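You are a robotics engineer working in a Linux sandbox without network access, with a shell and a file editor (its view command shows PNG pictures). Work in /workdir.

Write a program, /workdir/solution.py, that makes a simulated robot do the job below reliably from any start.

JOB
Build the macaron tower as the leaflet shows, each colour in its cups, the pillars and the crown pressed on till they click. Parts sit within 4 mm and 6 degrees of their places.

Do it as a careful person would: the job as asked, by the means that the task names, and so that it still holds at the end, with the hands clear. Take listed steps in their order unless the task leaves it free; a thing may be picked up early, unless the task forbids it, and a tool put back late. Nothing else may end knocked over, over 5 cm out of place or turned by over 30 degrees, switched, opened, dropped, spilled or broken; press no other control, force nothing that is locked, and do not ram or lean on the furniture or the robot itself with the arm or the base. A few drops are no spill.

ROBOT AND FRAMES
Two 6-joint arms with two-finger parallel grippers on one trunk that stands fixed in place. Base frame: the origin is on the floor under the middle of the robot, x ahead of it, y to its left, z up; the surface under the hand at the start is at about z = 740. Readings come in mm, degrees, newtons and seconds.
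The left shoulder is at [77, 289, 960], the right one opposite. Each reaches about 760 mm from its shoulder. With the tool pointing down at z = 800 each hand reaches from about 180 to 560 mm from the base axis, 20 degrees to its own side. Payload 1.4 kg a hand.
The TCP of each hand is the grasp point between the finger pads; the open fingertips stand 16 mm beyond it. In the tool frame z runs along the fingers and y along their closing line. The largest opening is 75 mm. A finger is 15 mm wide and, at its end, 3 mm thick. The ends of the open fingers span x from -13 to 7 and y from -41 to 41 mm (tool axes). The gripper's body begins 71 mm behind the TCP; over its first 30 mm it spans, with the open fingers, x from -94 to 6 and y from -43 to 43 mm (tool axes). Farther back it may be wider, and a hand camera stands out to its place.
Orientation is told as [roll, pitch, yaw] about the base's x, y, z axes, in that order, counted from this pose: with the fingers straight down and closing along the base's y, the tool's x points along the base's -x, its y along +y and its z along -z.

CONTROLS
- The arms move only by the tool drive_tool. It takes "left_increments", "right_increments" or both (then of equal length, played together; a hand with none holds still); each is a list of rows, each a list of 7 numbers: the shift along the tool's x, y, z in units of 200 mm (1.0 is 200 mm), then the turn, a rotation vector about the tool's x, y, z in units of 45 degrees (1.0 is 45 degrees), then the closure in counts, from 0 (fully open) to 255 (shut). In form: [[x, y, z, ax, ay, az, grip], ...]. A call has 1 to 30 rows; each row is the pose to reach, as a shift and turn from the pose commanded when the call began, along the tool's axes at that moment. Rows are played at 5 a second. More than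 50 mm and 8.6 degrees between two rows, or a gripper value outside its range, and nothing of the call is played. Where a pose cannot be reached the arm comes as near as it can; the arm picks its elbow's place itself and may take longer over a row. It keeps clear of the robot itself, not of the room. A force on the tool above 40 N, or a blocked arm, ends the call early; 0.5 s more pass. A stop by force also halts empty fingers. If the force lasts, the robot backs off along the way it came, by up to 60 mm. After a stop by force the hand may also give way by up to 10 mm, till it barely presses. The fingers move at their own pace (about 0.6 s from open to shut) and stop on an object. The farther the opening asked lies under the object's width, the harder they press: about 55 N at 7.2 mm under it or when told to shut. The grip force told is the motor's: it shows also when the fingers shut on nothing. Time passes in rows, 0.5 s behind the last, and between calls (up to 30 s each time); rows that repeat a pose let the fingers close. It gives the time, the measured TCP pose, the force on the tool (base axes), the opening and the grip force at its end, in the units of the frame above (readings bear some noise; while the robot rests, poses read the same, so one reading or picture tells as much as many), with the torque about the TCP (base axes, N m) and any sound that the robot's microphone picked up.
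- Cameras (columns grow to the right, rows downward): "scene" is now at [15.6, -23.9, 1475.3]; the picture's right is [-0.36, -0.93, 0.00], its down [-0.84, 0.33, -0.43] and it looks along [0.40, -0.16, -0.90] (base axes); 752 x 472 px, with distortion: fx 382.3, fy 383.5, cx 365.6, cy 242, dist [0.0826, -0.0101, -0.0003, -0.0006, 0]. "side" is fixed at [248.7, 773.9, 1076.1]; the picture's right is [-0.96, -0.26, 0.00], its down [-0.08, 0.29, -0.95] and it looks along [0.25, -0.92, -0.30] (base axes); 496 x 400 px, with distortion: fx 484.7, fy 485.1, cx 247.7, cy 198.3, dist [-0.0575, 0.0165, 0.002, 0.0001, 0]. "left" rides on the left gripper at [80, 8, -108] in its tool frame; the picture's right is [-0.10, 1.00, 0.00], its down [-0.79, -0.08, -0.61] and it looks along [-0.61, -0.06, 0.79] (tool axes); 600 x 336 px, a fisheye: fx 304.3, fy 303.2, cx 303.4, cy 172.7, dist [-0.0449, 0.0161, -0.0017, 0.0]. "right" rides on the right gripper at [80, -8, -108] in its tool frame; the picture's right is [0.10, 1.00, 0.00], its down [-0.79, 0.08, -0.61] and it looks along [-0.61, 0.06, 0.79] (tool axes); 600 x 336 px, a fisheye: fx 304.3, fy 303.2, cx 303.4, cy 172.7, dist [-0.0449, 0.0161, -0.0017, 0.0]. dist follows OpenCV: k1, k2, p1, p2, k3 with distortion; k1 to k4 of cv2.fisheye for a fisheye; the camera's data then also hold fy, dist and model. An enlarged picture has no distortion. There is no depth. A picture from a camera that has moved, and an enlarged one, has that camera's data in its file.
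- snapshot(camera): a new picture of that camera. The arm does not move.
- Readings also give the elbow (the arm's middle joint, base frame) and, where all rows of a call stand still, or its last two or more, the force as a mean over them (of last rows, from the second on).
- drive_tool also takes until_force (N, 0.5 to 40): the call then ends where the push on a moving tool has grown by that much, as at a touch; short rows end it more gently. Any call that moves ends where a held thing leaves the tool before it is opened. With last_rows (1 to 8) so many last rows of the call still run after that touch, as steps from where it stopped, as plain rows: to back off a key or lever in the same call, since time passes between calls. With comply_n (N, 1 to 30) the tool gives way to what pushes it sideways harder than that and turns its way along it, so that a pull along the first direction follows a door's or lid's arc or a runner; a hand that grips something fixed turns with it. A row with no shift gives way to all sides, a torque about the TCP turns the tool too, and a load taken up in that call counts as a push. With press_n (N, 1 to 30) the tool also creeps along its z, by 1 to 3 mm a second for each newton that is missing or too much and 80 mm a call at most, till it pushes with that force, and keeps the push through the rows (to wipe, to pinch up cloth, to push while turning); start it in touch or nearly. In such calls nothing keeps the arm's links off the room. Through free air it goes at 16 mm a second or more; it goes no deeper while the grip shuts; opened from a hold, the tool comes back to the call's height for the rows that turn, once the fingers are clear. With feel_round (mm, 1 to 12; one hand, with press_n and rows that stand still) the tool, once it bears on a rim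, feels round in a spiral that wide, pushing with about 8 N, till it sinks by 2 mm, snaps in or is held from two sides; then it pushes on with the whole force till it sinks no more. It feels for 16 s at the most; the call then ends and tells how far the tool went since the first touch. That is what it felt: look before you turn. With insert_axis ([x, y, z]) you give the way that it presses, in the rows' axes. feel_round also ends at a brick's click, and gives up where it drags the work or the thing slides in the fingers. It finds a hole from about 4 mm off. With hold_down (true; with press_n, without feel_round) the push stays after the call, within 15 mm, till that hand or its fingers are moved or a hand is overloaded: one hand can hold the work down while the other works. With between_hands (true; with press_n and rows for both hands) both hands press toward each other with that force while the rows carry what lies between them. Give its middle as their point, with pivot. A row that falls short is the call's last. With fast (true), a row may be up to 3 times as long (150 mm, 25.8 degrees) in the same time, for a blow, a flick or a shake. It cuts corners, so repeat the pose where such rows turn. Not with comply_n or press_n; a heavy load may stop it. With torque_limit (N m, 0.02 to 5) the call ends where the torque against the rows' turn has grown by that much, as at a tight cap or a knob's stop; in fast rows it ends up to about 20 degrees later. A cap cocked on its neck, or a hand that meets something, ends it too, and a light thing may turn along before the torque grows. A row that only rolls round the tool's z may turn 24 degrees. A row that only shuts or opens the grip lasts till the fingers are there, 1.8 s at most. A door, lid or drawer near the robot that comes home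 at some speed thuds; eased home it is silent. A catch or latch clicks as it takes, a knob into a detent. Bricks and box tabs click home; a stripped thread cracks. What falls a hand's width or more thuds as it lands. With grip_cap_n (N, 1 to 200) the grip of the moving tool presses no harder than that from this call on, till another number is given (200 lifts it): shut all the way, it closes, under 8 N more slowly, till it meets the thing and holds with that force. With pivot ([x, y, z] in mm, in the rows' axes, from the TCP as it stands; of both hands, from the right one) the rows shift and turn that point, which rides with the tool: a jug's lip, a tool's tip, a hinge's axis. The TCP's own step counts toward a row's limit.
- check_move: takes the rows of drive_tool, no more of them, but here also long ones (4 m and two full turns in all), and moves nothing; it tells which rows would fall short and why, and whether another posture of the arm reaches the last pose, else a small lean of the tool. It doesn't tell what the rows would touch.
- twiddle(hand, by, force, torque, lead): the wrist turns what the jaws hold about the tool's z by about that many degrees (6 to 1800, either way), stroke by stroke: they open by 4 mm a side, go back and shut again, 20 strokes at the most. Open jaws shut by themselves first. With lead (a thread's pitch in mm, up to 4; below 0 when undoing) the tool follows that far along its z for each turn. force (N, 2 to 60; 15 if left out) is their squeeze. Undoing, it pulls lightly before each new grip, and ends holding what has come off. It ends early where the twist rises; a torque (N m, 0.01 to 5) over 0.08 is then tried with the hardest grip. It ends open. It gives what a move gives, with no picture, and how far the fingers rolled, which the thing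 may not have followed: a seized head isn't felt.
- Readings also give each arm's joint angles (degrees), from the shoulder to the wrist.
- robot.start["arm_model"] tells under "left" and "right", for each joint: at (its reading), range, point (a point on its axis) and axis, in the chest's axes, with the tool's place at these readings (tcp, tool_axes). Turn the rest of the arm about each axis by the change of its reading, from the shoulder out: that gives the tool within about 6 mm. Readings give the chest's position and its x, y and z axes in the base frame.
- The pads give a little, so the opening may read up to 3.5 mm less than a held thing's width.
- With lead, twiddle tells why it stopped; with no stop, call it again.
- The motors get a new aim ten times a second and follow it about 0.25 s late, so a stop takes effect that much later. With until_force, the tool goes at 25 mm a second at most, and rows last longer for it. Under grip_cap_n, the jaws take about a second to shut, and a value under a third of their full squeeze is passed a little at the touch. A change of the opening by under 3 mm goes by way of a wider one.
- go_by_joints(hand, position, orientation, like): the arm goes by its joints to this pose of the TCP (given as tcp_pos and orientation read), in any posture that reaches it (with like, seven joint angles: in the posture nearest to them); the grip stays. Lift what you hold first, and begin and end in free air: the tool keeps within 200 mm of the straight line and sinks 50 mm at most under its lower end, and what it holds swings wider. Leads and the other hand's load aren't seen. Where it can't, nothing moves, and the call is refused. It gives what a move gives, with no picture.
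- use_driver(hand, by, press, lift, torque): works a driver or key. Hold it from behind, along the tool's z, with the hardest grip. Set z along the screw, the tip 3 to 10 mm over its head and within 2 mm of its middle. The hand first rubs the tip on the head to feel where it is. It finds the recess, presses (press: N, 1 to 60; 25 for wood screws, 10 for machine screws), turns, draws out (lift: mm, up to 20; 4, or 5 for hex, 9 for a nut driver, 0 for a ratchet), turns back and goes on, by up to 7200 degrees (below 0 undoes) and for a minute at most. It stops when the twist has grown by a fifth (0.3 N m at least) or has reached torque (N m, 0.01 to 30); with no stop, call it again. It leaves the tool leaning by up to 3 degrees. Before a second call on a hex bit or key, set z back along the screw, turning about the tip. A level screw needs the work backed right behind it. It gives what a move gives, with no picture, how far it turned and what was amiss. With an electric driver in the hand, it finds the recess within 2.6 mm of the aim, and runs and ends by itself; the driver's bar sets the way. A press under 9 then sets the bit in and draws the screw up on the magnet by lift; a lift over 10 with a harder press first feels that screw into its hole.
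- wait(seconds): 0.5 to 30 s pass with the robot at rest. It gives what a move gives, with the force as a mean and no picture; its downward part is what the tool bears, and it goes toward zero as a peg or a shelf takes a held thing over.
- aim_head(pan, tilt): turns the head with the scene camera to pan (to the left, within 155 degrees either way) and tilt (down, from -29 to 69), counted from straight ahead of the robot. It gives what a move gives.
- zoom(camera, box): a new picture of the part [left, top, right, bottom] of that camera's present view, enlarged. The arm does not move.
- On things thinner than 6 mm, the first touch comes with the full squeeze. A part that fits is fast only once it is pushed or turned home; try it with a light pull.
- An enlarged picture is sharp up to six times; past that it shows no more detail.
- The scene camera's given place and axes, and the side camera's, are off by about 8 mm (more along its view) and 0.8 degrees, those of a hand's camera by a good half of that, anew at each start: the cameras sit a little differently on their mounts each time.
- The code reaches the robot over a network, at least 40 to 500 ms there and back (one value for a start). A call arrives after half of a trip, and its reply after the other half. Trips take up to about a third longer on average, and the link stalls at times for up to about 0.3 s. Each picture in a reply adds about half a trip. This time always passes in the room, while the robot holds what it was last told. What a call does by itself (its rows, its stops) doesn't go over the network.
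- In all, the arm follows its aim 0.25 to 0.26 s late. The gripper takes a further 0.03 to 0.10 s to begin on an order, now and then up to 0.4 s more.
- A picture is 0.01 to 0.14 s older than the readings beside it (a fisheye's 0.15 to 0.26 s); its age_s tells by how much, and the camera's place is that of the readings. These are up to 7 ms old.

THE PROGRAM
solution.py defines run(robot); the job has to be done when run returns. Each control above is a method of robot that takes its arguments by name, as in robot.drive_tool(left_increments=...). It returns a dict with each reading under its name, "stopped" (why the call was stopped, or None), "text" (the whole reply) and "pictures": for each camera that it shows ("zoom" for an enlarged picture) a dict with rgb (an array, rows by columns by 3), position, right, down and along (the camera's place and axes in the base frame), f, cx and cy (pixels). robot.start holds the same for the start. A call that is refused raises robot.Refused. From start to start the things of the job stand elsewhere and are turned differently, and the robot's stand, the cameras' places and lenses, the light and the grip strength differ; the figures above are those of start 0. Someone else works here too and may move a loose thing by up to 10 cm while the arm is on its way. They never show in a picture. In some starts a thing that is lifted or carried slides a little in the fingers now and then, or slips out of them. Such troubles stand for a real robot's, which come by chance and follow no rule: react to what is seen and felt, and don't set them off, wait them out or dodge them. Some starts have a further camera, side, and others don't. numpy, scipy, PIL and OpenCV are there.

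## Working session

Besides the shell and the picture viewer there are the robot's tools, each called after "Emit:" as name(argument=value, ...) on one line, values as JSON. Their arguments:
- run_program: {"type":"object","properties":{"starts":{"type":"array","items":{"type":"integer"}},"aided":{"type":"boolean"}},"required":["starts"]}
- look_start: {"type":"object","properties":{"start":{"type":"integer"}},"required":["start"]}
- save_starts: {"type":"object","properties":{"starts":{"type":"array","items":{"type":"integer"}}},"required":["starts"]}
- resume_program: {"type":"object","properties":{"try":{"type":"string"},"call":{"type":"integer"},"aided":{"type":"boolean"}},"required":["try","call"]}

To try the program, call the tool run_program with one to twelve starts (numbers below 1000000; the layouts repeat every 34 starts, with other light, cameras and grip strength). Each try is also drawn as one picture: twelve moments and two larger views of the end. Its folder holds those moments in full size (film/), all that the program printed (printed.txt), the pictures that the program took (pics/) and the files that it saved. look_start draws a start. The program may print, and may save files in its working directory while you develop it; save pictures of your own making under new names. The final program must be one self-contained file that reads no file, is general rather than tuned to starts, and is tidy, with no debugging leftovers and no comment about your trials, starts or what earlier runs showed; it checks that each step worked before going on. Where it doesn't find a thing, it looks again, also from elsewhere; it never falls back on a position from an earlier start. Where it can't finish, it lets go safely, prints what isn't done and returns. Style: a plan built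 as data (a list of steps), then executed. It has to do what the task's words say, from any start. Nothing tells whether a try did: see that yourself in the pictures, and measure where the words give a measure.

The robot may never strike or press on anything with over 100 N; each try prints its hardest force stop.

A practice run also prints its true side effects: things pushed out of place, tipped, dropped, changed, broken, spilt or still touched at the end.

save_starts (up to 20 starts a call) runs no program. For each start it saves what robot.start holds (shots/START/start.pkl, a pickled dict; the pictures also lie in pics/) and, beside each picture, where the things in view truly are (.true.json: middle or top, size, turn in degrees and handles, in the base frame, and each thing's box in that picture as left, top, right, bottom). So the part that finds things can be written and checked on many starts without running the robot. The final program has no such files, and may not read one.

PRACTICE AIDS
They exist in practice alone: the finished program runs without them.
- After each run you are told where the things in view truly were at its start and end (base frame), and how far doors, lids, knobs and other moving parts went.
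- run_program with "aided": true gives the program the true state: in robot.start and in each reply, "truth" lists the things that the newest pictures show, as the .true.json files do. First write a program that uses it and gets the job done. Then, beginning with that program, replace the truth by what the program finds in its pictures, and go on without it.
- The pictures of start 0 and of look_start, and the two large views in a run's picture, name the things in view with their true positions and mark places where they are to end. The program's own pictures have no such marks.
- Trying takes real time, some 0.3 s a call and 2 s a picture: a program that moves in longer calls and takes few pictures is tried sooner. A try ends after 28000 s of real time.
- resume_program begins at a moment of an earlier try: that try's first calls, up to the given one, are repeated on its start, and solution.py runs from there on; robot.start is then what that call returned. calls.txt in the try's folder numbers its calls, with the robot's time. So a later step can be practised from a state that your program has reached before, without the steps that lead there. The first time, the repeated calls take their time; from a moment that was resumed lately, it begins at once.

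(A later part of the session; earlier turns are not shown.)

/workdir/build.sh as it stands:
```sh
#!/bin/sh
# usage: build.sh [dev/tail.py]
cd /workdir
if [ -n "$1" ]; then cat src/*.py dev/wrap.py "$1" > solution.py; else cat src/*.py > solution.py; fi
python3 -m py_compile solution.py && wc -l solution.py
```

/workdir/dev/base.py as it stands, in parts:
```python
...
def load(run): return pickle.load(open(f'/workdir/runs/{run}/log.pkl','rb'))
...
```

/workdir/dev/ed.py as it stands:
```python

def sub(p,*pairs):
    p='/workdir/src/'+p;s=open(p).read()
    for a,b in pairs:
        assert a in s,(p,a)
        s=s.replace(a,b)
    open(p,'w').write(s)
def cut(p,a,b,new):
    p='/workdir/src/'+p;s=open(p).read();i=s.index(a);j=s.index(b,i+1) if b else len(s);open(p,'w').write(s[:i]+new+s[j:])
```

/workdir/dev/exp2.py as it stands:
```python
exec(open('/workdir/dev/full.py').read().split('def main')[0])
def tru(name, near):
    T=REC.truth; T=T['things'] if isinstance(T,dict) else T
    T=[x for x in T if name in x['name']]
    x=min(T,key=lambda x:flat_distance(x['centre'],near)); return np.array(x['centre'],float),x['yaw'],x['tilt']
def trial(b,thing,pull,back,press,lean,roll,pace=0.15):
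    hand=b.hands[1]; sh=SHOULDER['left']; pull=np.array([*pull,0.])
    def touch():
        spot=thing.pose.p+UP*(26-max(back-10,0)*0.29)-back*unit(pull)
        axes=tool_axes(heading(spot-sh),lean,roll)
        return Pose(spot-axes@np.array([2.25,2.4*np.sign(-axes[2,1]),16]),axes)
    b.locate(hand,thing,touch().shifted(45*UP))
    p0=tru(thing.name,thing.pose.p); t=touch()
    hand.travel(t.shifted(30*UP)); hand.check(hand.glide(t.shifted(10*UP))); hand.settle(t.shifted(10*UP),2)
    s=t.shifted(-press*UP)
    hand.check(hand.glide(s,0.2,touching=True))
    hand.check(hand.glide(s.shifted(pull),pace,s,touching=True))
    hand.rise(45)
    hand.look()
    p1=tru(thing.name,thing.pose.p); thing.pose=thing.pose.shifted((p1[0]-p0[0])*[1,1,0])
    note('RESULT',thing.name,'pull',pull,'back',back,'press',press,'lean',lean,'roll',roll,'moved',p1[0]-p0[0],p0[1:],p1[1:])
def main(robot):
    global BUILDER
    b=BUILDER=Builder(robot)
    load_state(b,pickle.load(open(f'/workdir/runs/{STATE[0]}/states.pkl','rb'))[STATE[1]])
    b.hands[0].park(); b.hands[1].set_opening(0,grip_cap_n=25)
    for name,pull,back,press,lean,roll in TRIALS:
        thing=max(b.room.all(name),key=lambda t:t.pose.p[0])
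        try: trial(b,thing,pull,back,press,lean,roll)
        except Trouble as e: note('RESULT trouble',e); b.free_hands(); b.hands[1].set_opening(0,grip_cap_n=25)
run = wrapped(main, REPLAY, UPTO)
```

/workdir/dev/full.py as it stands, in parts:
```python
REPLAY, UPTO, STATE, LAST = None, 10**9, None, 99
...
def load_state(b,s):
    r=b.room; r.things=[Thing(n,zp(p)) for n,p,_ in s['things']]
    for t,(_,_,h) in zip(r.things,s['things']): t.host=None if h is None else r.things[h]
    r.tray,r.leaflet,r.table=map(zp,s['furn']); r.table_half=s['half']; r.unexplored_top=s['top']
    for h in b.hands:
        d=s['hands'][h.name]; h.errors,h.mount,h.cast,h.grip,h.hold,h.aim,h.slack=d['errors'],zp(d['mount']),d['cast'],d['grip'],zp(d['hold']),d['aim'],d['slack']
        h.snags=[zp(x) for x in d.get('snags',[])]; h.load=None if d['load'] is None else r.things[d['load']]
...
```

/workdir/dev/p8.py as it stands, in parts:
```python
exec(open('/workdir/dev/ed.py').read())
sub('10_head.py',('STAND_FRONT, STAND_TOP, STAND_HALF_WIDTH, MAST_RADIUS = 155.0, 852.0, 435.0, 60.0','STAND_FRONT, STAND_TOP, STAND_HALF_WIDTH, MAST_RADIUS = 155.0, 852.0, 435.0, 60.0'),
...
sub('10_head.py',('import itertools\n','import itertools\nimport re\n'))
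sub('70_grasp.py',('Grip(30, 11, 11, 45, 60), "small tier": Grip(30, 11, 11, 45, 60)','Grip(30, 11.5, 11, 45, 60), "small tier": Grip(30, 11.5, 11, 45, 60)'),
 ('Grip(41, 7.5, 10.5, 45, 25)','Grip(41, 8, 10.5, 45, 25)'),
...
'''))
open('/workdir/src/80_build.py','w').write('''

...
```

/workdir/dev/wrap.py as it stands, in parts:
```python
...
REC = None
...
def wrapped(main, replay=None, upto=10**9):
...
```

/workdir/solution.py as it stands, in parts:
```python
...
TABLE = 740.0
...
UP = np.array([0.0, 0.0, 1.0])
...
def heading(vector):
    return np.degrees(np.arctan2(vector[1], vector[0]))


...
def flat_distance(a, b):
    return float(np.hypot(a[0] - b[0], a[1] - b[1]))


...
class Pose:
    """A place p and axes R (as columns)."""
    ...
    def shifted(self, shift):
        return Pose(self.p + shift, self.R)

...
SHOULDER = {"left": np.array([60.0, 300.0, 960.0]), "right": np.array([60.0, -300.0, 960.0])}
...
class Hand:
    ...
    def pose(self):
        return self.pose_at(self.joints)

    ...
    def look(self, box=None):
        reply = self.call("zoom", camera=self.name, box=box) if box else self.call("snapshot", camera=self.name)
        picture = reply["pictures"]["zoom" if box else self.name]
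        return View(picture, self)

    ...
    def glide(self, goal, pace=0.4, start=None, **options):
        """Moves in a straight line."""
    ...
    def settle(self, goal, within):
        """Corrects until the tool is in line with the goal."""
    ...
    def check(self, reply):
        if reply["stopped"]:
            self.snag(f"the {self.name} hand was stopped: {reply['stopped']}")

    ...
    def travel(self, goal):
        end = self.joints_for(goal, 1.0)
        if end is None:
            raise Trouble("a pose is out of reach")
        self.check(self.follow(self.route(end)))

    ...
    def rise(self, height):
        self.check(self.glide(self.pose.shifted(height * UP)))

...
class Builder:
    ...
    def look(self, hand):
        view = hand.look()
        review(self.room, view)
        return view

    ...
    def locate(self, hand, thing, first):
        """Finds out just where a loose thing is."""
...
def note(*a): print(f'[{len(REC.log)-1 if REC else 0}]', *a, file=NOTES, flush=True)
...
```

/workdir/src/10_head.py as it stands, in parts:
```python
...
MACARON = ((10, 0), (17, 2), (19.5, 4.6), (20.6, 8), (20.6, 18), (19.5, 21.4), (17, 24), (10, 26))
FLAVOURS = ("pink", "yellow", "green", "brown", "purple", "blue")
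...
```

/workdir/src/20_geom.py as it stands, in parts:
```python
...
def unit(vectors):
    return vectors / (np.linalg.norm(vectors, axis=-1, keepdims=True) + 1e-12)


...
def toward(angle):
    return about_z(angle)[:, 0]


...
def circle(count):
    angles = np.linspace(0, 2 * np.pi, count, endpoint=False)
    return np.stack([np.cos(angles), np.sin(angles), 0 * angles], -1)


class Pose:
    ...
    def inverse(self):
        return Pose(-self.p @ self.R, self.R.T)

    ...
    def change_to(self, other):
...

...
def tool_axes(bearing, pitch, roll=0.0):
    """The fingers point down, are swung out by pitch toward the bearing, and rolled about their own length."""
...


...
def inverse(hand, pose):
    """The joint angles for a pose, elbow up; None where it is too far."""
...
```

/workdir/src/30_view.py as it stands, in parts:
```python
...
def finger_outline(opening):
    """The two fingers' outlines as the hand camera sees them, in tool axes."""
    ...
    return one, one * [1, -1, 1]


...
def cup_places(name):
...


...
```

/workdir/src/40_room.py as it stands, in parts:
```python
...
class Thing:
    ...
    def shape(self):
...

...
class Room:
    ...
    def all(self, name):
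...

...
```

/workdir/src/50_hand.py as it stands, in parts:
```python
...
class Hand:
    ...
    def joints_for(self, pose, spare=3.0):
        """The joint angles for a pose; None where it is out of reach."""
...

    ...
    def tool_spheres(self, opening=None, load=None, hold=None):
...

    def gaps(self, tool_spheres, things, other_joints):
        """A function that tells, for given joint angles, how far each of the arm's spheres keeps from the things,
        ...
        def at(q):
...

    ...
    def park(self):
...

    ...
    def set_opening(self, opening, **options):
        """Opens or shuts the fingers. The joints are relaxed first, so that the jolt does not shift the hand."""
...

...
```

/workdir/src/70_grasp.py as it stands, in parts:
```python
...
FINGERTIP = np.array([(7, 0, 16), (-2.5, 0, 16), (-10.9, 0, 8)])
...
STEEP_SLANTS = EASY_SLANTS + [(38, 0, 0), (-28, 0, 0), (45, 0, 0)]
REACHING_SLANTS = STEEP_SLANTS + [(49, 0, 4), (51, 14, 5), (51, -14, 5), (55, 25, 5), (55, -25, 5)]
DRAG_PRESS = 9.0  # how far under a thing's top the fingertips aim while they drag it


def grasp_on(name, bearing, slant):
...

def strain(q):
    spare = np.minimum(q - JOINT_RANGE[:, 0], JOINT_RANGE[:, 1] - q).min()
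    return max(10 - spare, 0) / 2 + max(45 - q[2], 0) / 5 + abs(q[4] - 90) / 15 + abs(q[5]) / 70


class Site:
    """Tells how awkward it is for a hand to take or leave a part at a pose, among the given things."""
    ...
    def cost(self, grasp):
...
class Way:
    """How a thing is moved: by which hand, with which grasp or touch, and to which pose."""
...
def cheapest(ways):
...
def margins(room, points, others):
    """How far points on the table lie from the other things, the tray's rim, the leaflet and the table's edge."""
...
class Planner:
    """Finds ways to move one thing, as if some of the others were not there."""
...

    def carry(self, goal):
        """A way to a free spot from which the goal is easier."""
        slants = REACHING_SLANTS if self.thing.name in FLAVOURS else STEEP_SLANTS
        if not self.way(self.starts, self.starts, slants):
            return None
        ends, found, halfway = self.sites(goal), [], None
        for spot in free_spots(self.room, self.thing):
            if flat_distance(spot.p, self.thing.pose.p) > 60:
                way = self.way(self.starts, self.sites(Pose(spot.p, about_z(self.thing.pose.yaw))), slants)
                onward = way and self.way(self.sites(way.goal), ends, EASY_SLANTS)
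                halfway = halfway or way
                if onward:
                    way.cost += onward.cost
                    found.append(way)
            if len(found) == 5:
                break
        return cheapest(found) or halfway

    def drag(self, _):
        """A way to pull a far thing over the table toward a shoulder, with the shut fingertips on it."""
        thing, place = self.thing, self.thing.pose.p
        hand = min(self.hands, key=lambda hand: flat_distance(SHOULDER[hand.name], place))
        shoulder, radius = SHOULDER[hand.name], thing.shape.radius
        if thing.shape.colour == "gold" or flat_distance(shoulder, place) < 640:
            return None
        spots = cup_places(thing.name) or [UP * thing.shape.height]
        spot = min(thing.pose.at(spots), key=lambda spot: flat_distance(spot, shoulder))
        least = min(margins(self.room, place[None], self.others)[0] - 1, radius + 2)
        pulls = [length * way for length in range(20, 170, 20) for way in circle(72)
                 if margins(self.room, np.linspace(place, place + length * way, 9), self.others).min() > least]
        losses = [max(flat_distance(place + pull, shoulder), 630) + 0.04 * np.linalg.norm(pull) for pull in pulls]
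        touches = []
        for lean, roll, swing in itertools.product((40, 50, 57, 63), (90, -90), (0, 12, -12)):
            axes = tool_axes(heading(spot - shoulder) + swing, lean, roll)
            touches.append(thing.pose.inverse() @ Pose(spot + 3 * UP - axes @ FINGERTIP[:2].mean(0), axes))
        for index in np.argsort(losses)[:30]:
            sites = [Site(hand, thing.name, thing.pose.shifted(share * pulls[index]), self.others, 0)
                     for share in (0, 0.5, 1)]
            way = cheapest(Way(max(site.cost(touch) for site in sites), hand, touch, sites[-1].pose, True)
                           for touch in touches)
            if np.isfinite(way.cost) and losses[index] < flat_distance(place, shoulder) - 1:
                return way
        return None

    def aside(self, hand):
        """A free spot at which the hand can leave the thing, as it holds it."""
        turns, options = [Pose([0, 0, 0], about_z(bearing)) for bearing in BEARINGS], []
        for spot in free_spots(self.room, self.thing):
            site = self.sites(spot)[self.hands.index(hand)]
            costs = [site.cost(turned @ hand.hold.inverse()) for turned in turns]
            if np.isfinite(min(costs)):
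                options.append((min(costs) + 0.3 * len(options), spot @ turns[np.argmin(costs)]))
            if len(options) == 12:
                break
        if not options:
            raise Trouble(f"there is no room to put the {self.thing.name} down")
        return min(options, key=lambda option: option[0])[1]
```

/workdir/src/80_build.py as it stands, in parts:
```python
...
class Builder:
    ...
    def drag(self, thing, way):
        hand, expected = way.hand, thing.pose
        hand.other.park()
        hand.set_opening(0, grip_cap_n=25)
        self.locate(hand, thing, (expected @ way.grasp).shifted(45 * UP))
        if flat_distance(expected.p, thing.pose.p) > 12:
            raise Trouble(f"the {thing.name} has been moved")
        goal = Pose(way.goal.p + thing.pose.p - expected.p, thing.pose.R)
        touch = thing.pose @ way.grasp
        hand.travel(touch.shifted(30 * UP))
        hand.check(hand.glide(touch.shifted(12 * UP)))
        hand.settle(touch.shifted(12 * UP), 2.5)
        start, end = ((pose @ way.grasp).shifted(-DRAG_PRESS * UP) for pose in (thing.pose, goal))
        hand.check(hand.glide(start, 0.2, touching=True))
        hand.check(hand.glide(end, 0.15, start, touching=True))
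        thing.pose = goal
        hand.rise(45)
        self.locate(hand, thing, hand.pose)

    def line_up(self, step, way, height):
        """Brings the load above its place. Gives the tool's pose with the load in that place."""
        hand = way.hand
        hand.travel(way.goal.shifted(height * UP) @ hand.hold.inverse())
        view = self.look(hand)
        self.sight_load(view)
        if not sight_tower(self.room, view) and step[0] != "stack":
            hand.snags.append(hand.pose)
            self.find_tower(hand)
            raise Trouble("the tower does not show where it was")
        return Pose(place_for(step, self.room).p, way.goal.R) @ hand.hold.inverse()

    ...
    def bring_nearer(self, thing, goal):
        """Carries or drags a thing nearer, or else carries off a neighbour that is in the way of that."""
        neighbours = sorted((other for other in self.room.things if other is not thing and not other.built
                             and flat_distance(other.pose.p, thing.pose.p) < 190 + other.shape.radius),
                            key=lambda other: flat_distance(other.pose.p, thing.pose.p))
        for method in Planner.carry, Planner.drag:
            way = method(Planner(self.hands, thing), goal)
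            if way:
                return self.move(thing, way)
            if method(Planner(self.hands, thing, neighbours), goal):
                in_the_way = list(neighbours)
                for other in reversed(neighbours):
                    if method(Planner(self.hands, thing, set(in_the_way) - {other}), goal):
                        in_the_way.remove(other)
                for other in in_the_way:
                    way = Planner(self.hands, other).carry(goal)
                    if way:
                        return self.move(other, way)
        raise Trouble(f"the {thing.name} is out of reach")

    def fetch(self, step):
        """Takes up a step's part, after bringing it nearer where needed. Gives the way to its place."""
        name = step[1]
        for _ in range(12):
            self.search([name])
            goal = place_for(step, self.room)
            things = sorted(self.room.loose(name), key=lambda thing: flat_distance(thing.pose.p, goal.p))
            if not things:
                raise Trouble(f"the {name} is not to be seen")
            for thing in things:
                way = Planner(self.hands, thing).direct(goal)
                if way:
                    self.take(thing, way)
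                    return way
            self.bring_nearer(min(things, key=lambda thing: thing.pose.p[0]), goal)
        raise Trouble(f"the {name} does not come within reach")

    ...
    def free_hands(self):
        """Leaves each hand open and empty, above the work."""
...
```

```bash
cd /workdir && cat > dev/oval.py <<'EOF'
exec(open('/workdir/dev/base.py').read())
from scipy.spatial import ConvexHull
one=finger_outline(0)[0]
F=np.vstack([one,one*[1,-1,1],[(-2.5,2.4,16),(-2.5,-2.4,16),(-17,4,0),(-17,-4,0),(-30,10,-20),(-30,-10,-20)]])
zs=np.array([z for r,z in MACARON]);rs=np.array([r for r,z in MACARON])
def oval(lean,roll,swing,h):
    R=tool_axes(swing,lean,roll);P=(F-[7,0,16])@R.T;P[:,2]+=h-P[:,2].min()
    pts=np.vstack([np.linspace(a,b,30) for a,b in itertools.combinations(P,2)]);pts=pts[pts[:,2]<26]
    r=np.interp(pts[:,2],zs,rs);C=(pts[:,None,:2]+r[:,None,None]*circle(120)[:,:2]).reshape(-1,2)
    H=ConvexHull(C);return H.equations,C[H.vertices]
def sim(lean,roll,swing,h,beyond,inward,length):
    E,V=oval(lean,roll,swing,h);d=toward(90+inward)[:2];m=np.zeros(2);tip=np.array([beyond,0.])+np.array([0,-20.6])-12*d
    for s in range(int(length*2)+24):
        tip=tip+d/2
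        for _ in range(2):
            g=E[:,:2]@(m-tip)+E[:,2];k=g.argmax()
            if g[k]<0:m=m-g[k]*E[k,:2]
    return m
for lean in (57,63,70):
  for h in (12,15,18,21):
    print('lean',lean,'h',h,*[f'b{b}/i{i}:'+str(sim(lean,-90,0,h,b,i,50).round().astype(int)) for b in (6,10,14,20) for i in (0,15)])
EOF
python3 dev/oval.py
```

```text
lean 57 h 12 b6/i0:[ 0 50] b6/i15:[ 4 46] b10/i0:[ 0 50] b10/i15:[ 0 48] b14/i0:[ 0 50] b14/i15:[ 0 48] b20/i0:[ 0 50] b20/i15:[ 0 48]
lean 57 h 15 b6/i0:[ 0 50] b6/i15:[ 5 45] b10/i0:[ 0 50] b10/i15:[ 1 48] b14/i0:[-5 49] b14/i15:[-1 48] b20/i0:[-6 49] b20/i15:[-4 48]
lean 57 h 18 b6/i0:[-5 49] b6/i15:[ 3 45] b10/i0:[-5 49] b10/i15:[-4 48] b14/i0:[-11  46] b14/i15:[-5 48] b20/i0:[-18  33] b20/i15:[-14  45]
lean 57 h 21 b6/i0:[-14  44] b6/i15:[ 3 44] b10/i0:[-18  34] b10/i15:[-14  46] b14/i0:[-14  22] b14/i15:[-14  44] b20/i0:[-8  7] b20/i15:[-21  18]
lean 63 h 12 b6/i0:[ 0 50] b6/i15:[ 4 46] b10/i0:[ 0 50] b10/i15:[ 0 48] b14/i0:[ 0 50] b14/i15:[ 0 48] b20/i0:[ 0 50] b20/i15:[ 0 48]
lean 63 h 15 b6/i0:[ 0 50] b6/i15:[ 5 45] b10/i0:[ 0 50] b10/i15:[ 1 48] b14/i0:[ 0 50] b14/i15:[ 0 48] b20/i0:[-3 50] b20/i15:[-1 48]
lean 63 h 18 b6/i0:[-3 50] b6/i15:[ 5 44] b10/i0:[-3 49] b10/i15:[-2 48] b14/i0:[-3 49] b14/i15:[-3 48] b20/i0:[-8 48] b20/i15:[-3 48]
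lean 63 h 21 b6/i0:[-9 47] b6/i15:[ 5 43] b10/i0:[-9 46] b10/i15:[-8 47] b14/i0:[-11  44] b14/i15:[-9 46] b20/i0:[-16  26] b20/i15:[-9 45]
lean 70 h 12 b6/i0:[ 0 50] b6/i15:[ 4 45] b10/i0:[ 0 50] b10/i15:[ 1 48] b14/i0:[ 0 50] b14/i15:[ 0 48] b20/i0:[ 0 50] b20/i15:[ 0 48]
lean 70 h 15 b6/i0:[ 0 50] b6/i15:[ 5 44] b10/i0:[ 0 50] b10/i15:[ 1 48] b14/i0:[ 0 50] b14/i15:[ 0 48] b20/i0:[ 0 50] b20/i15:[ 0 48]
lean 70 h 18 b6/i0:[-1 50] b6/i15:[ 6 43] b10/i0:[-1 50] b10/i15:[ 0 48] b14/i0:[-1 50] b14/i15:[-1 48] b20/i0:[-1 50] b20/i15:[-1 48]
lean 70 h 21 b6/i0:[-1 49] b6/i15:[ 6 41] b10/i0:[-4 48] b10/i15:[ 0 47] b14/i0:[-4 48] b14/i15:[-3 47] b20/i0:[-4 48] b20/i15:[-3 47]
```

```bash
cd /workdir && cat > dev/oval2.py <<'EOF'
exec(open('/workdir/dev/oval.py').read().split('def sim')[0])
@functools.lru_cache(None)
def ov(lean,swing,h): return oval(lean,-90,swing,h)[0]
def sim(lean,swing,h0,h1,beyond,inward,length):
    d=toward(90+inward)[:2];m=np.zeros(2);tip=np.array([beyond,0.])+np.array([0,-20.6])-12*d
    n=int(length*2)
    for s in range(n+24):
        h=h0+(h1-h0)*max(s-24,0)/n
        if h>24.2: break
        E=ov(lean,swing,round(h*2)/2)
        tip=tip+d/2
        for _ in range(2):
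            g=E[:,:2]@(m-tip)+E[:,2];k=g.argmax()
            if g[k]<0:m=m-g[k]*E[k,:2]
    return m
for lean,swing,b in ((50,0,10),(50,10,10),(57,0,6),(57,0,10),(57,10,10),(63,0,8),(63,0,14)):
  for h0,h1,i in ((20,20,0),(20,20,10),(18,24,0),(18,24,10),(17,22,10)):
    print(lean,swing,'b',b,'h',h0,h1,'i',i,*[str(sim(lean,swing,h0+dh,h1+dh,b+db,i,50).round().astype(int)) for dh in (-2.5,0,2.5) for db in (-3,3)])
EOF
python3 dev/oval2.py
```

```text
50 0 b 10 h 20 20 i 0 [-7 48] [-17  39] [-16  41] [-14  20] [-15  23] [-9  8]
50 0 b 10 h 20 20 i 10 [-6 49] [-7 48] [-7 48] [-22  34] [-18  42] [-17  15]
50 0 b 10 h 18 24 i 0 [-9 44] [-12  31] [-12  32] [-10  18] [-9 19] [-7  9]
50 0 b 10 h 18 24 i 10 [-2 48] [-12  43] [-9 45] [-15  27] [-8 25] [-10  14]
50 0 b 10 h 17 22 i 10 [ 2 48] [-8 47] [-8 47] [-15  39] [-11  41] [-14  20]
50 10 b 10 h 20 20 i 0 [-16  43] [-19  32] [-19  34] [-14  17] [-15  20] [-9  8]
50 10 b 10 h 20 20 i 10 [-11  48] [-17  43] [-15  45] [-23  28] [-21  37] [-15  14]
50 10 b 10 h 18 24 i 0 [-15  37] [-13  24] [-14  26] [-10  15] [-10  17] [-7  8]
50 10 b 10 h 18 24 i 10 [-12  46] [-18  36] [-16  39] [-16  23] [-9 24] [-11  12]
50 10 b 10 h 17 22 i 10 [-10  47] [-16  41] [-14  44] [-18  31] [-16  36] [-15  17]
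57 0 b 6 h 20 20 i 0 [ 0 50] [-5 49] [-4 49] [-13  44] [-11  45] [-15  23]
57 0 b 6 h 20 20 i 10 [ 9 43] [-5 49] [ 9 41] [-9 48] [ 9 38] [-18  41]
57 0 b 6 h 18 24 i 0 [-2 48] [-7 45] [-7 44] [-10  33] [-4 26] [-8 18]
57 0 b 6 h 18 24 i 10 [ 9 40] [-4 48] [ 7 38] [-10  43] [ 2 26] [-9 23]
57 0 b 6 h 17 22 i 10 [ 8 43] [-1 49] [ 9 39] [-6 47] [ 7 36] [-13  38]
57 0 b 10 h 20 20 i 0 [-5 49] [-7 48] [-10  46] [-18  35] [-17  29] [-11  11]
57 0 b 10 h 20 20 i 10 [-3 49] [-5 49] [-4 49] [-14  45] [-13  45] [-19  20]
57 0 b 10 h 18 24 i 0 [-6 46] [-10  40] [-10  37] [-10  25] [-8 20] [-7 12]
57 0 b 10 h 18 24 i 10 [-1 48] [-7 46] [-6 45] [-13  36] [-7 25] [-9 17]
57 0 b 10 h 17 22 i 10 [ 2 48] [-4 48] [-4 48] [-9 45] [-8 42] [-14  27]
57 10 b 10 h 20 20 i 0 [-13  46] [-15  42] [-17  41] [-18  27] [-16  24] [-10  11]
57 10 b 10 h 20 20 i 10 [-9 48] [-13  46] [-13  46] [-20  40] [-19  41] [-18  19]
57 10 b 10 h 18 24 i 0 [-13  41] [-14  32] [-13  30] [-11  20] [-9 18] [-7 10]
57 10 b 10 h 18 24 i 10 [-11  46] [-15  41] [-15  41] [-15  29] [-9 24] [-10  14]
57 10 b 10 h 17 22 i 10 [-10  47] [-12  45] [-13  45] [-16  38] [-15  38] [-15  22]
63 0 b 8 h 20 20 i 0 [-2 50] [-3 49] [-3 49] [-9 47] [-10  45] [-18  33]
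63 0 b 8 h 20 20 i 10 [ 4 48] [-3 49] [ 1 48] [-3 48] [-2 47] [-9 46]
63 0 b 8 h 18 24 i 0 [-3 48] [-4 47] [-6 43] [-8 37] [-5 25] [-6 19]
63 0 b 8 h 18 24 i 10 [ 4 46] [-3 48] [ 1 45] [-7 44] [-2 27] [-7 23]
63 0 b 8 h 17 22 i 10 [ 4 47] [-1 49] [ 3 46] [-4 47] [ 1 42] [-9 40]
63 0 b 14 h 20 20 i 0 [-3 49] [-3 49] [-9 47] [-10  46] [-18  33] [-12  13]
63 0 b 14 h 20 20 i 10 [-3 49] [-3 49] [-3 48] [-9 47] [-9 46] [-20  22]
63 0 b 14 h 18 24 i 0 [-4 47] [-6 44] [-8 37] [-8 28] [-6 19] [-6 12]
63 0 b 14 h 18 24 i 10 [-3 48] [-5 46] [-7 44] [-10  37] [-7 23] [-7 17]
63 0 b 14 h 17 22 i 10 [-1 49] [-3 48] [-4 47] [-6 45] [-9 40] [-12  31]
```

```bash
cd /workdir && python3 - <<'EOF'
s=open('dev/exp2.py').read()
a=s.index('def trial');b=s.index('def main')
s=s[:a]+'''def trial(b,thing,side,h,beyond,lean,swing,length=45,pace=0.12):
    hand=b.hands[1]; sh=SHOULDER['left']
    def ends():
        out=heading(thing.pose.p-sh); axes=tool_axes(out+side*swing,lean,-90*side); way=toward(out+90*side)
        tip=thing.pose.p*[1,1,0]+UP*(TABLE+h+2)+beyond*toward(out)
        return [Pose(tip+way*k-axes@[7,0,16],axes) for k in (-32,length-20)]
    b.locate(hand,thing,ends()[0].shifted(45*UP))
    p0=tru(thing.name,thing.pose.p); s,e=ends()
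    hand.travel(s.shifted(30*UP)); hand.check(hand.glide(s,0.2)); hand.settle(s,1.2)
    hand.check(hand.glide(e,pace,s,touching=True))
    hand.rise(45)
    hand.look()
    p1=tru(thing.name,thing.pose.p); z=thing.pose.p[2]; thing.pose=thing.pose.shifted((p1[0]-p0[0])*[1,1,0])
    note('RESULT',thing.name,'side',side,'h',h,'z %.1f'%z,'beyond',beyond,'lean',lean,'swing',swing,'moved',p1[0]-p0[0],'gain %.0f'%(flat_distance(p0[0],sh)-flat_distance(p1[0],sh)),p0[1:],p1[1:])
'''+s[b:]
s=s.replace("for name,pull,back,press,lean,roll in TRIALS","for name,*args in TRIALS").replace("trial(b,thing,pull,back,press,lean,roll)\n","trial(b,thing,*args)\n")
open('dev/exp2.py','w').write(s)
EOF
cat > dev/cfg.py <<'EOF'
STATE=('022_start29',90)
TRIALS=[('pink',1,20,10,50,0),('pink',1,17,10,50,0),('pink',1,22,10,50,0),('pink',1,20,10,57,10),
('green',1,20,12,63,0),('green',1,22,12,63,0),('green',1,20,10,57,0),('green',-1,20,10,57,0)]
EOF
./build.sh dev/exp2.py; grep -n "trial(b" solution.py
```

```text
2005:def trial(b,thing,side,h,beyond,lean,swing,length=45,pace=0.12):
2024:def trial(b,thing,pull,back,press,lean,roll,pace=0.15):
2047:        try: trial(b,thing,*args)  File "solution.py", line 2019
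    def main')[0])
            ^
SyntaxError: unterminated string literal (detected at line 2019)
```

Emit:
resume_program(try="022_start29", call=90, aided=true)

```text
start 29: the program crashed; ended at 189 s after 0 calls; force stops 0; side effects: none; picture: runs/026_start29/film.png
truly, at the start (base frame, mm): tower base middle [521.0, -111.0, 762.0], turned -90.0 degrees; large tier middle [444.0, -404.0, 751.0], turned -84.0 degrees; small tier middle [673.0, -507.0, 751.0], turned 144.0 degrees; pink display macaron middle [368.0, 363.0, 753.0], turned 81.0 degrees; yellow display macaron middle [371.0, -206.0, 753.0], turned -85.0 degrees; pink display macaron middle [552.0, 27.0, 753.0], turned 85.0 degrees; yellow display macaron middle [493.0, 348.0, 753.0], turned 35.0 degrees; pink display macaron middle [775.0, 287.0, 753.0], turned 139.0 degrees; yellow display macaron middle [648.0, 179.0, 757.0], turned 60.0 degrees; green display macaron middle [781.0, 139.0, 753.0], turned -77.0 degrees; brown display macaron middle [380.0, -10.0, 753.0], turned -80.0 degrees; green display macaron middle [392.0, 196.0, 757.0], turned -34.0 degrees; brown display macaron middle [572.0, 159.0, 757.0], turned -14.0 degrees; purple display macaron middle [474.0, 32.0, 753.0], turned -112.0 degrees; purple display macaron middle [663.0, 284.0, 757.0], turned -157.0 degrees; purple display macaron middle [466.0, 177.0, 757.0], turned 70.0 degrees
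truly, at the end (base frame, mm): tower base middle [521.0, -111.0, 762.0], turned -90.0 degrees; large tier middle [444.0, -404.0, 751.0], turned -84.0 degrees; small tier middle [673.0, -507.0, 751.0], turned 144.0 degrees; pink display macaron middle [368.0, 363.0, 753.0], turned 81.0 degrees; yellow display macaron middle [578.0, -146.0, 771.0], turned -83.0 degrees; pink display macaron middle [521.0, -178.0, 771.0], turned 84.0 degrees; yellow display macaron middle [493.0, 348.0, 753.0], turned 35.0 degrees; pink display macaron middle [775.0, 287.0, 753.0], turned 139.0 degrees; yellow display macaron middle [648.0, 179.0, 757.0], turned 60.0 degrees; green display macaron middle [781.0, 139.0, 753.0], turned -77.0 degrees; brown display macaron middle [380.0, -10.0, 753.0], turned -80.0 degrees; green display macaron middle [392.0, 196.0, 757.0], turned -34.0 degrees; brown display macaron middle [572.0, 159.0, 757.0], turned -14.0 degrees; purple display macaron middle [474.0, 32.0, 753.0], turned -112.0 degrees; purple display macaron middle [663.0, 284.0, 757.0], turned -157.0 degrees; purple display macaron middle [466.0, 177.0, 757.0], turned 70.0 degrees
Traceback (most recent call last):
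  File "solution.py", line 2019
    def main')[0])
            ^
SyntaxError: unterminated string literal (detected at line 2019)
```

```bash
cd /workdir && grep -v "jaw" runs/026_start29/notes.txt | cut -c1-190
```

```text
grep: runs/026_start29/notes.txt: No such file or directory
```

```bash
cd /workdir && cat > dev/exp2.py <<'EOF'
exec(open('/workdir/dev/full.py').read().split('def ma'+'in')[0])
def tru(name, near):
    T=REC.truth; T=T['things'] if isinstance(T,dict) else T
    T=[x for x in T if name in x['name']]
    x=min(T,key=lambda x:flat_distance(x['centre'],near)); return np.array(x['centre'],float),x['yaw'],x['tilt']
def trial(b,thing,side,h,beyond,lean,swing,length=45,pace=0.12):
    hand=b.hands[1]; sh=SHOULDER['left']
    def ends():
        out=heading(thing.pose.p-sh); axes=tool_axes(out+side*swing,lean,-90*side); way=toward(out+90*side)
        tip=thing.pose.p*[1,1,0]+UP*(TABLE+h+2)+beyond*toward(out)
        return [Pose(tip+way*k-axes@[7,0,16],axes) for k in (-32,length-20)]
    b.locate(hand,thing,ends()[0].shifted(45*UP))
    p0=tru(thing.name,thing.pose.p); s,e=ends()
    hand.travel(s.shifted(30*UP)); hand.check(hand.glide(s,0.2)); hand.settle(s,1.2)
    hand.check(hand.glide(e,pace,s,touching=True))
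    hand.rise(45)
    hand.look()
    p1=tru(thing.name,thing.pose.p); z=thing.pose.p[2]; thing.pose=thing.pose.shifted((p1[0]-p0[0])*[1,1,0])
    note('RESULT',thing.name,'side',side,'h',h,'z %.1f'%z,'beyond',beyond,'lean',lean,'swing',swing,'moved',p1[0]-p0[0],'gain %.0f'%(flat_distance(p0[0],sh)-flat_distance(p1[0],sh)),p0[1:],p1[1:])
def main(robot):
    global BUILDER
    b=BUILDER=Builder(robot)
    load_state(b,pickle.load(open(f'/workdir/runs/{STATE[0]}/states.pkl','rb'))[STATE[1]])
    b.hands[0].park(); b.hands[1].set_opening(0,grip_cap_n=25)
    for name,*args in TRIALS:
        thing=max(b.room.all(name),key=lambda t:t.pose.p[0])
        try: trial(b,thing,*args)
        except Trouble as e: note('RESULT trouble',e); b.free_hands(); b.hands[1].set_opening(0,grip_cap_n=25)
run = wrapped(main, REPLAY, UPTO)
EOF
./build.sh dev/exp2.py
```

```text
2028 solution.py
```

Emit:
resume_program(try="022_start29", call=90, aided=true)

```text
start 29: the program ran to its end; ended at 328 s after 69 calls; force stops 0; side effects: none; picture: runs/027_start29/film.png
truly, at the start (base frame, mm): tower base middle [521.0, -111.0, 762.0], turned -90.0 degrees; large tier middle [444.0, -404.0, 751.0], turned -84.0 degrees; small tier middle [673.0, -507.0, 751.0], turned 144.0 degrees; pink display macaron middle [368.0, 363.0, 753.0], turned 81.0 degrees; yellow display macaron middle [371.0, -206.0, 753.0], turned -85.0 degrees; pink display macaron middle [552.0, 27.0, 753.0], turned 85.0 degrees; yellow display macaron middle [493.0, 348.0, 753.0], turned 35.0 degrees; pink display macaron middle [775.0, 287.0, 753.0], turned 139.0 degrees; yellow display macaron middle [648.0, 179.0, 757.0], turned 60.0 degrees; green display macaron middle [781.0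, 139.0, 753.0], turned -77.0 degrees; brown display macaron middle [380.0, -10.0, 753.0], turned -80.0 degrees; green display macaron middle [392.0, 196.0, 757.0], turned -34.0 degrees; brown display macaron middle [572.0, 159.0, 757.0], turned -14.0 degrees; purple display macaron middle [474.0, 32.0, 753.0], turned -112.0 degrees; purple display macaron middle [663.0, 284.0, 757.0], turned -157.0 degrees; purple display macaron middle [466.0, 177.0, 757.0], turned 70.0 degrees
truly, at the end (base frame, mm): tower base middle [521.0, -111.0, 762.0], turned -90.0 degrees; large tier middle [444.0, -404.0, 751.0], turned -84.0 degrees; small tier middle [673.0, -507.0, 751.0], turned 144.0 degrees; pink display macaron middle [368.0, 363.0, 753.0], turned 81.0 degrees; yellow display macaron middle [578.0, -146.0, 771.0], turned -83.0 degrees; pink display macaron middle [521.0, -178.0, 771.0], turned 84.0 degrees; yellow display macaron middle [493.0, 348.0, 753.0], turned 35.0 degrees; pink display macaron middle [758.0, 403.0, 753.0], turned 169.0 degrees; yellow display macaron middle [648.0, 179.0, 757.0], turned 60.0 degrees; green display macaron middle [794.0, 212.0, 753.0], turned -58.0 degrees; brown display macaron middle [380.0, -10.0, 753.0], turned -80.0 degrees; green display macaron middle [392.0, 196.0, 757.0], turned -34.0 degrees; brown display macaron middle [572.0, 159.0, 757.0], turned -14.0 degrees; purple display macaron middle [474.0, 32.0, 753.0], turned -112.0 degrees; purple display macaron middle [663.0, 284.0, 757.0], turned -157.0 degrees; purple display macaron middle [466.0, 177.0, 757.0], turned 70.0 degrees
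calls 70 wall 185 in robot 184
```

```bash
cd /workdir && grep -v "jaw" runs/027_start29/notes.txt | cut -c1-190
```

```text
[5]   located pink [ 3.1 -3.   3.8  0.2]
[7]   settled 0 [-0.1  0.2 -1.1]
[8]   touch [-0.4 -2.5  1.3 -0.1 -0.1 -0.2] F [ 1.3 -0.6 -0.9]
[10] RESULT pink side 1 h 20 z 742.4 beyond 10 lean 50 swing 0 moved [-7. 34.  0.] gain 7 (139.0, 0) (157.0, 0)
[12]   located pink [-2.3  0.6 -0.8  0. ]
[18]   settled 4 [-1.2 -0.6  0.1]
[19]   touch [ 0.3 -2.1  0.9 -0.1 -0.2  0.1] F [ 5.  -0.1 -1.4]
[21] RESULT pink side 1 h 17 z 741.7 beyond 10 lean 50 swing 0 moved [ 0. 41.  0.] gain -2 (157.0, 0) (155.0, 0)
[23]   located pink [ 0.4 -0.  -0.1 -0.1]
[29]   settled 4 [-3.4 -0.4 -6.2]
[30]   touch [ 2.4 -1.3  5.7 -0.2 -0.8  0.2] F [ 3.7 -0.8 -0.8]
[32] RESULT pink side 1 h 22 z 741.6 beyond 10 lean 50 swing 0 moved [0. 3. 0.] gain -0 (155.0, 0) (156.0, 0)
[34]   located pink [-1.4 -0.7  0.1 -0.4]
[40]   settled 4 [-1.7  0.1 -4.3]
[41]   touch [-1.2 -2.5 -2.6  0.   0.4  0.2] F [ 4.6 -0.1 -1.8]
[43] RESULT pink side 1 h 20 z 741.7 beyond 10 lean 57 swing 10 moved [-10.  38.   0.] gain 5 (156.0, 0) (169.0, 0)
[45]   located green [ 0.2 -3.4  1.5  0.1]
[49]   settled 2 [-1.1  0.2 -0.5]
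[50]   touch [-1.2 -5.   0.6  0.   0.  -0.3] F [-3.1  0.2  1.1]
[52] RESULT green side 1 h 20 z 741.4 beyond 12 lean 63 swing 0 moved [ 8. 36.  0.] gain -1 (-77.0, 0) (-69.0, 0)
[54]   located green [-0.6  1.2 -0.7  0.6]
[60]   settled 4 [-2.9  1.1 -8.9]
[61]   touch [ 0.2 -4.2  5.1 -0.2 -0.4 -0.2] F [-2.2  0.3  0. ]
[63] RESULT green side 1 h 22 z 740.6 beyond 12 lean 63 swing 0 moved [ 5. 37.  0.] gain 0 (-69.0, 0) (-58.0, 0)
[65]   located green [ 2.2 -0.3  0.8  0.2]
[65] RESULT trouble a pose is out of reach
[67]   !! TROUBLE in locate : a pose is out of reach
[67] RESULT trouble a pose is out of reach
```

```bash
cd /workdir && python3 - <<'EOF'
s=open('dev/exp2.py').read()
a=s.index('def trial');b=s.index('def main(robot)')
s=s[:a]+'''def trial(b,thing,opening,roll,lean,beyond,lateral,press,length=22,pace=0.12):
    hand=b.hands[1]; sh=SHOULDER['left']
    hand.set_opening(opening,grip_cap_n=25)
    def touch():
        out=heading(thing.pose.p-sh); axes=tool_axes(out,lean,roll); up=np.sign(axes[2,1])
        tip=thing.pose.p+UP*(26-max(np.hypot(beyond,lateral)-10,0)*0.29)+beyond*toward(out)-lateral*toward(out+90)*np.sign(axes[:,1]@toward(out+90)*up)
        local=[7,up*opening/2,16] if opening else [2.25,-2.4*up,16]
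        return Pose(tip-axes@local,axes),toward(out)
    b.locate(hand,thing,touch()[0].shifted(45*UP))
    p0=tru(thing.name,thing.pose.p); t,out=touch()
    q=hand.joints_for(t); note('clear',hand.gaps(hand.tool_spheres(),[x for x in b.room.things if x is not thing],hand.other.joints)(q).min() if q is not None else None)
    hand.travel(t.shifted(35*UP)); hand.check(hand.glide(t.shifted(12*UP),0.2)); note(' above',t.shifted(12*UP).change_to(hand.pose)[:3])
    s=t.shifted(-press*UP)
    hand.check(hand.glide(s,0.2,touching=True))
    hand.look()
    hand.check(hand.glide(s.shifted(-length*out),pace,s,touching=True))
    hand.rise(45)
    hand.look()
    p1=tru(thing.name,thing.pose.p); z=thing.pose.p[2]; thing.pose=thing.pose.shifted((p1[0]-p0[0])*[1,1,0])
    note('RESULT',thing.name,'open',opening,'roll',roll,'lean',lean,'beyond',beyond,'lateral',lateral,'press',press,'z %.1f'%z,'moved',p1[0]-p0[0],'gain %.0f'%(flat_distance(p0[0],sh)-flat_distance(p1[0],sh)),p0[1:],p1[1:])
'''+s[b:]
open('dev/exp2.py','w').write(s)
EOF
cat > dev/cfg.py <<'EOF'
STATE=('022_start29',90)
TRIALS=[('green',0,-90,63,13,0,5),('green',28,-58,60,2,6,5),('green',28,-58,62,8,4,5),('green',0,-90,63,17,0,5),
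('pink',0,-90,57,17,0,5,15),('pink',28,-58,58,0,6,5,15),('pink',0,-90,63,15,0,5,15)]
EOF
./build.sh dev/exp2.py
```

```text
2034 solution.py
```

Emit:
resume_program(try="022_start29", call=90, aided=true)

```text
start 29: the program ran to its end; ended at 340 s after 74 calls; force stops 0; side effects: none; picture: runs/028_start29/film.png
truly, at the start (base frame, mm): tower base middle [521.0, -111.0, 762.0], turned -90.0 degrees; large tier middle [444.0, -404.0, 751.0], turned -84.0 degrees; small tier middle [673.0, -507.0, 751.0], turned 144.0 degrees; pink display macaron middle [368.0, 363.0, 753.0], turned 81.0 degrees; yellow display macaron middle [371.0, -206.0, 753.0], turned -85.0 degrees; pink display macaron middle [552.0, 27.0, 753.0], turned 85.0 degrees; yellow display macaron middle [493.0, 348.0, 753.0], turned 35.0 degrees; pink display macaron middle [775.0, 287.0, 753.0], turned 139.0 degrees; yellow display macaron middle [648.0, 179.0, 757.0], turned 60.0 degrees; green display macaron middle [781.0, 139.0, 753.0], turned -77.0 degrees; brown display macaron middle [380.0, -10.0, 753.0], turned -80.0 degrees; green display macaron middle [392.0, 196.0, 757.0], turned -34.0 degrees; brown display macaron middle [572.0, 159.0, 757.0], turned -14.0 degrees; purple display macaron middle [474.0, 32.0, 753.0], turned -112.0 degrees; purple display macaron middle [663.0, 284.0, 757.0], turned -157.0 degrees; purple display macaron middle [466.0, 177.0, 757.0], turned 70.0 degrees
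truly, at the end (base frame, mm): tower base middle [521.0, -111.0, 762.0], turned -90.0 degrees; large tier middle [444.0, -404.0, 751.0], turned -84.0 degrees; small tier middle [673.0, -507.0, 751.0], turned 144.0 degrees; pink display macaron middle [368.0, 363.0, 753.0], turned 81.0 degrees; yellow display macaron middle [578.0, -146.0, 771.0], turned -83.0 degrees; pink display macaron middle [521.0, -178.0, 771.0], turned 84.0 degrees; yellow display macaron middle [493.0, 348.0, 753.0], turned 35.0 degrees; pink display macaron middle [754.0, 289.0, 753.0], turned 139.0 degrees; yellow display macaron middle [648.0, 179.0, 757.0], turned 60.0 degrees; green display macaron middle [743.0, 152.0, 753.0], turned -79.0 degrees; brown display macaron middle [380.0, -10.0, 753.0], turned -80.0 degrees; green display macaron middle [392.0, 196.0, 757.0], turned -34.0 degrees; brown display macaron middle [572.0, 159.0, 757.0], turned -14.0 degrees; purple display macaron middle [474.0, 32.0, 753.0], turned -112.0 degrees; purple display macaron middle [663.0, 284.0, 757.0], turned -157.0 degrees; purple display macaron middle [466.0, 177.0, 757.0], turned 70.0 degrees
calls 75 wall 217 in robot 216
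```

```bash
cd /workdir && grep -v "jaw" runs/028_start29/notes.txt | cut -c1-190
```

```text
[6]   located green [-0.1 -2.   1.1 -0.1]
[6] clear -5.217063601385348
[8]  above [1.  0.1 0.6]
[9]   touch [ 1.7 -0.6  4.4 -0.2 -0.7  0. ] F [-5.   1.1  2.2]
[12]   touch [ 2.  -1.1  7.2 -0.3 -0.9 -0.1] F [ 5.4  0.1 -1.5]
[14] RESULT green open 0 roll -90 lean 63 beyond 13 lateral 0 press 5 z 741.0 moved [-12.   3.   0.] gain 12 (-77.0, 0) (-77.0, 0)
[17]   located green [-0.1  0.1 -1.5 -0.2]
[17] clear -9.96134877642253
[19]  above [ 5.7 -2.  13.9]
[20]   touch [ 3.6 -4.1 13.  -0.9 -0.7 -0.8] F [-10.6   4.4   6.3]
[22]   touch [ 2.3 -2.8  5.5 -0.5 -1.2 -0.3] F [ 4.9 -1.2 -0.5]
[24] RESULT green open 28 roll -58 lean 60 beyond 2 lateral 6 press 5 z 739.5 moved [-1.  0.  0.] gain 1 (-77.0, 0) (-78.0, 0)
[27]   located green [ 1.1  4.4 -0.2 -0.1]
[27] clear -12.500061797916347
[29]  above [-0.7  0.6 -1.6]
[30]   touch [ 3.4 -7.5 13.6 -1.2 -0.8 -1.9] F [-11.1   3.8   5.2]
[32]   touch [ 4.  -3.4  7.8 -0.6 -1.3 -0.2] F [ 4.6 -0.3 -1.7]
[34] RESULT green open 28 roll -58 lean 62 beyond 8 lateral 4 press 5 z 739.3 moved [-11.   6.   0.] gain 12 (-78.0, 0) (-79.0, 0)
[37]   located green [-0.7 -1.1  1.9 -0.4]
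[37] clear 3.6902372195374795
[39]  above [-1.3  0.4 -2. ]
[40]   touch [ 2.1  0.9  5.6 -0.2 -0.6  0.1] F [-4.5  1.1  2.1]
[42]   touch [ 3.3 -0.8  8.2 -0.4 -1.4 -0. ] F [ 3.4 -0.9 -1.7]
[44] RESULT green open 0 roll -90 lean 63 beyond 17 lateral 0 press 5 z 741.2 moved [-14.   4.   0.] gain 15 (-79.0, 0) (-79.0, 0)
[47]   located pink [1.1 1.2 2.3 0.3]
[47] clear 11.581070281937468
[49]  above [0.7 1.3 0.8]
[50]   touch [ 3.2 -1.5  5.1 -0.  -0.8  0.1] F [-4.6  0.2  2.9]
[52]   touch [ 4.  -0.7  7.  -0.  -1.1  0.1] F [ 4.9 -0.8 -2.7]
[54] RESULT pink open 0 roll -90 lean 57 beyond 17 lateral 0 press 5 z 740.9 moved [-11.   1.   0.] gain 11 (139.0, 0) (140.0, 0)
[57]   located pink [-0.1 -3.5  0.4 -0.7]
[57] clear 2.6693285700903013
[59]  above [-1.3 -0.7 -2.6]
[60]   touch [ 2.9  0.8  4.5 -0.1 -0.8  0.1] F [-4.9  1.1  2.1]
[62]   touch [ 3.7 -0.9  5.8 -0.1 -1.1 -0.1] F [ 3.1 -0.1 -0.7]
[64] RESULT pink open 28 roll -58 lean 58 beyond 0 lateral 6 press 5 z 741.3 moved [-1.  0.  0.] gain 1 (140.0, 0) (140.0, 0)
[67]   located pink [-0.6  3.2  0.6 -0.2]
[67] clear 0.564473483200004
[69]  above [ 0.1 -0.6 -1.8]
[70]   touch [ 1.9 -0.5  5.2  0.  -0.6 -0. ] F [-3.1 -0.2  2.4]
[72]   touch [ 3.1 -2.5  7.5  0.2 -1.4 -0.3] F [ 3.5  0.3 -1.7]
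[74] RESULT pink open 0 roll -90 lean 63 beyond 15 lateral 0 press 5 z 741.9 moved [-9.  1.  0.] gain 9 (140.0, 0) (139.0, 0)
```

```bash
cd /workdir && cp -r src bak/src_4 && cat > dev/x.py <<'EOF'
exec(open('/workdir/dev/ed.py').read())
sub('70_grasp.py',
("""REACHING_SLANTS = STEEP_SLANTS + [(49, 0, 4), (51, 14, 5), (51, -14, 5), (55, 25, 5), (55, -25, 5)]
DRAG_PRESS = 9.0  # how far under a thing's top the fingertips aim while they drag it
""","""REACHING_SLANTS = STEEP_SLANTS + [(49, 0, 4), (51, 14, 5), (51, -14, 5), (55, 25, 5), (55, -25, 5)]
DRAG_PRESS = 5.0  # how far under their touch the fingertips aim while they drag a thing
DRAG_SLIP = 12.0  # how much less than the fingertips the thing moves
"""),
("""    def carry(self, goal):
        \"\"\"A way to a free spot from which the goal is easier.\"\"\"
        slants = REACHING_SLANTS if self.thing.name in FLAVOURS else STEEP_SLANTS
""","""    def carry(self, goal, slants=STEEP_SLANTS):
        \"\"\"A way to a free spot from which the goal is easier.\"\"\"
"""))
cut('70_grasp.py','    def drag(self, _):','    def aside','''    def reach_for(self, goal):
        return self.carry(goal, REACHING_SLANTS) if self.thing.name in FLAVOURS else None

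    def drag(self, _):
        """A way to pull a far thing a little toward a shoulder with the shut fingertips, which bear on the rear
        slope of a macaron's top, or in a tier's foremost cup."""
        thing, place = self.thing, self.thing.pose.p
        hand = min(self.hands, key=lambda hand: flat_distance(SHOULDER[hand.name], place))
        shoulder = SHOULDER[hand.name]
        if thing.shape.colour == "gold" or flat_distance(shoulder, place) < 640:
            return None
        least = min(margins(self.room, place[None], self.others)[0] - 1, thing.shape.radius + 2)
        pulls = []
        for way in circle(48):
            path = place + np.arange(0, 170, 4)[:, None] * way
            path = path[np.cumprod(margins(self.room, path, self.others) > least) > 0]
            gain = flat_distance(place, shoulder) - np.maximum(np.hypot(*(path - shoulder).T[:2]), 660)
            if gain.max() > 3:
                pulls.append((np.max(gain / (30 + 4 * np.arange(len(path)))), way, 4 * gain.argmax()))
        for _, way, length in sorted(pulls, key=lambda pull: -pull[0]):
            if thing.name in FLAVOURS:
                spots, stroke = [place + UP * z - back * way for back, z in ((17, 24), (13.5, 25))], min(length, 16)
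            else:
                spots, stroke = [max(thing.pose.at(cup_places(thing.name)), key=way.dot)], min(length, 40)
            sites = [Site(hand, thing.name, thing.pose.shifted(shift * way), self.others, 0)
                     for shift in (0, stroke + DRAG_SLIP)]
            for spot in spots:
                found = cheapest(Way(max(site.cost(touch) for site in sites), hand, touch, sites[-1].pose, True)
                                 for touch in (thing.pose.inverse() @ pose for pose in touches_at(spot, shoulder)))
                if np.isfinite(found.cost):
                    return found
        return None

''')
sub('70_grasp.py',('''def strain(q):''','''def touches_at(point, shoulder):
    """Poses in which the shut fingertips touch a far point, with the hand on its side."""
    for lean, roll, swing in itertools.product((42, 50, 57, 63), (90, -90), (0, 10, -10)):
        axes = tool_axes(heading(point - shoulder) + swing, lean, roll)
        yield Pose(point + 2 * UP - axes @ FINGERTIP[:2].mean(0), axes)


def strain(q):'''))
cut('80_build.py','        goal = Pose(way.goal.p + thing.pose.p - expected.p','    def line_up','''        touch, pull = thing.pose @ way.grasp, way.goal.p - expected.p
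        hand.travel(touch.shifted(35 * UP))
        hand.check(hand.glide(touch.shifted(12 * UP), 0.2))
        start = touch.shifted(-DRAG_PRESS * UP)
        hand.check(hand.glide(start, 0.2, touching=True))
        hand.check(hand.glide(start.shifted(pull), 0.12, start, touching=True))
        thing.pose = thing.pose.shifted(pull - DRAG_SLIP * unit(pull))
        hand.rise(45)
        with contextlib.suppress(Trouble):
            self.locate(hand, thing, hand.pose)

''')
sub('80_build.py',("for method in Planner.carry, Planner.drag:","for method in Planner.carry, Planner.drag, Planner.reach_for:"),
("for _ in range(12):\n            self.search","for _ in range(20):\n            self.search"))
EOF
python3 dev/x.py; cat dev/pl.py
```

```text
# pl.py RUN[:call]... : plays the rest of the plan on the model alone
exec(open('/workdir/dev/base.py').read());include('map')
np.set_printoptions(precision=0,suppress=True,linewidth=200)
def slant_of(w): return 'lean %.0f tilt %.0f'%(np.degrees(np.arccos(-w.grasp.R[2,2])),np.degrees(np.arcsin(w.grasp.R[2,1])))
def play(b,s,quiet=True):
    def move(t,w):
        d=lambda p:flat_distance(p,SHOULDER[w.hand.name])
        if not quiet or d(t.pose.p)>675 or t.name!=cur[0][1]: print('   ','DRAG' if w.dragged else 'carry',t.name,t.pose.p[:2],'%.0f'%d(t.pose.p),w.hand.name,slant_of(w),'cost %.0f'%w.cost,'->',w.goal.p[:2],'%.0f'%d(w.goal.p))
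        t.pose=w.goal
    held=[];cur=[None];b.move=move;b.search=lambda n:None;b.take=lambda t,w:held.append(t)
    for h in b.hands: h.snags=[];h.load=None
    for step in PLAN[s['step']:]:
        cur[0]=step
        try: w=b.fetch(step)
        except Trouble as e: print('   FAIL',step,e);return False
        t=held[-1];t.pose=place_for(step,b.room);t.host=b.room.one(step[2])
        if w.cost>16: print('    hard',step,w.hand.name,slant_of(w),'%.0f'%w.cost)
    return True
if __name__=='__main__':
  for a in sys.argv[1:]:
    run,_,c=a.partition(':');b,s=builder(run,int(c) if c else None);t=time.time();print(a);play(b,s);print('    %.0f s'%(time.time()-t),flush=True)
```

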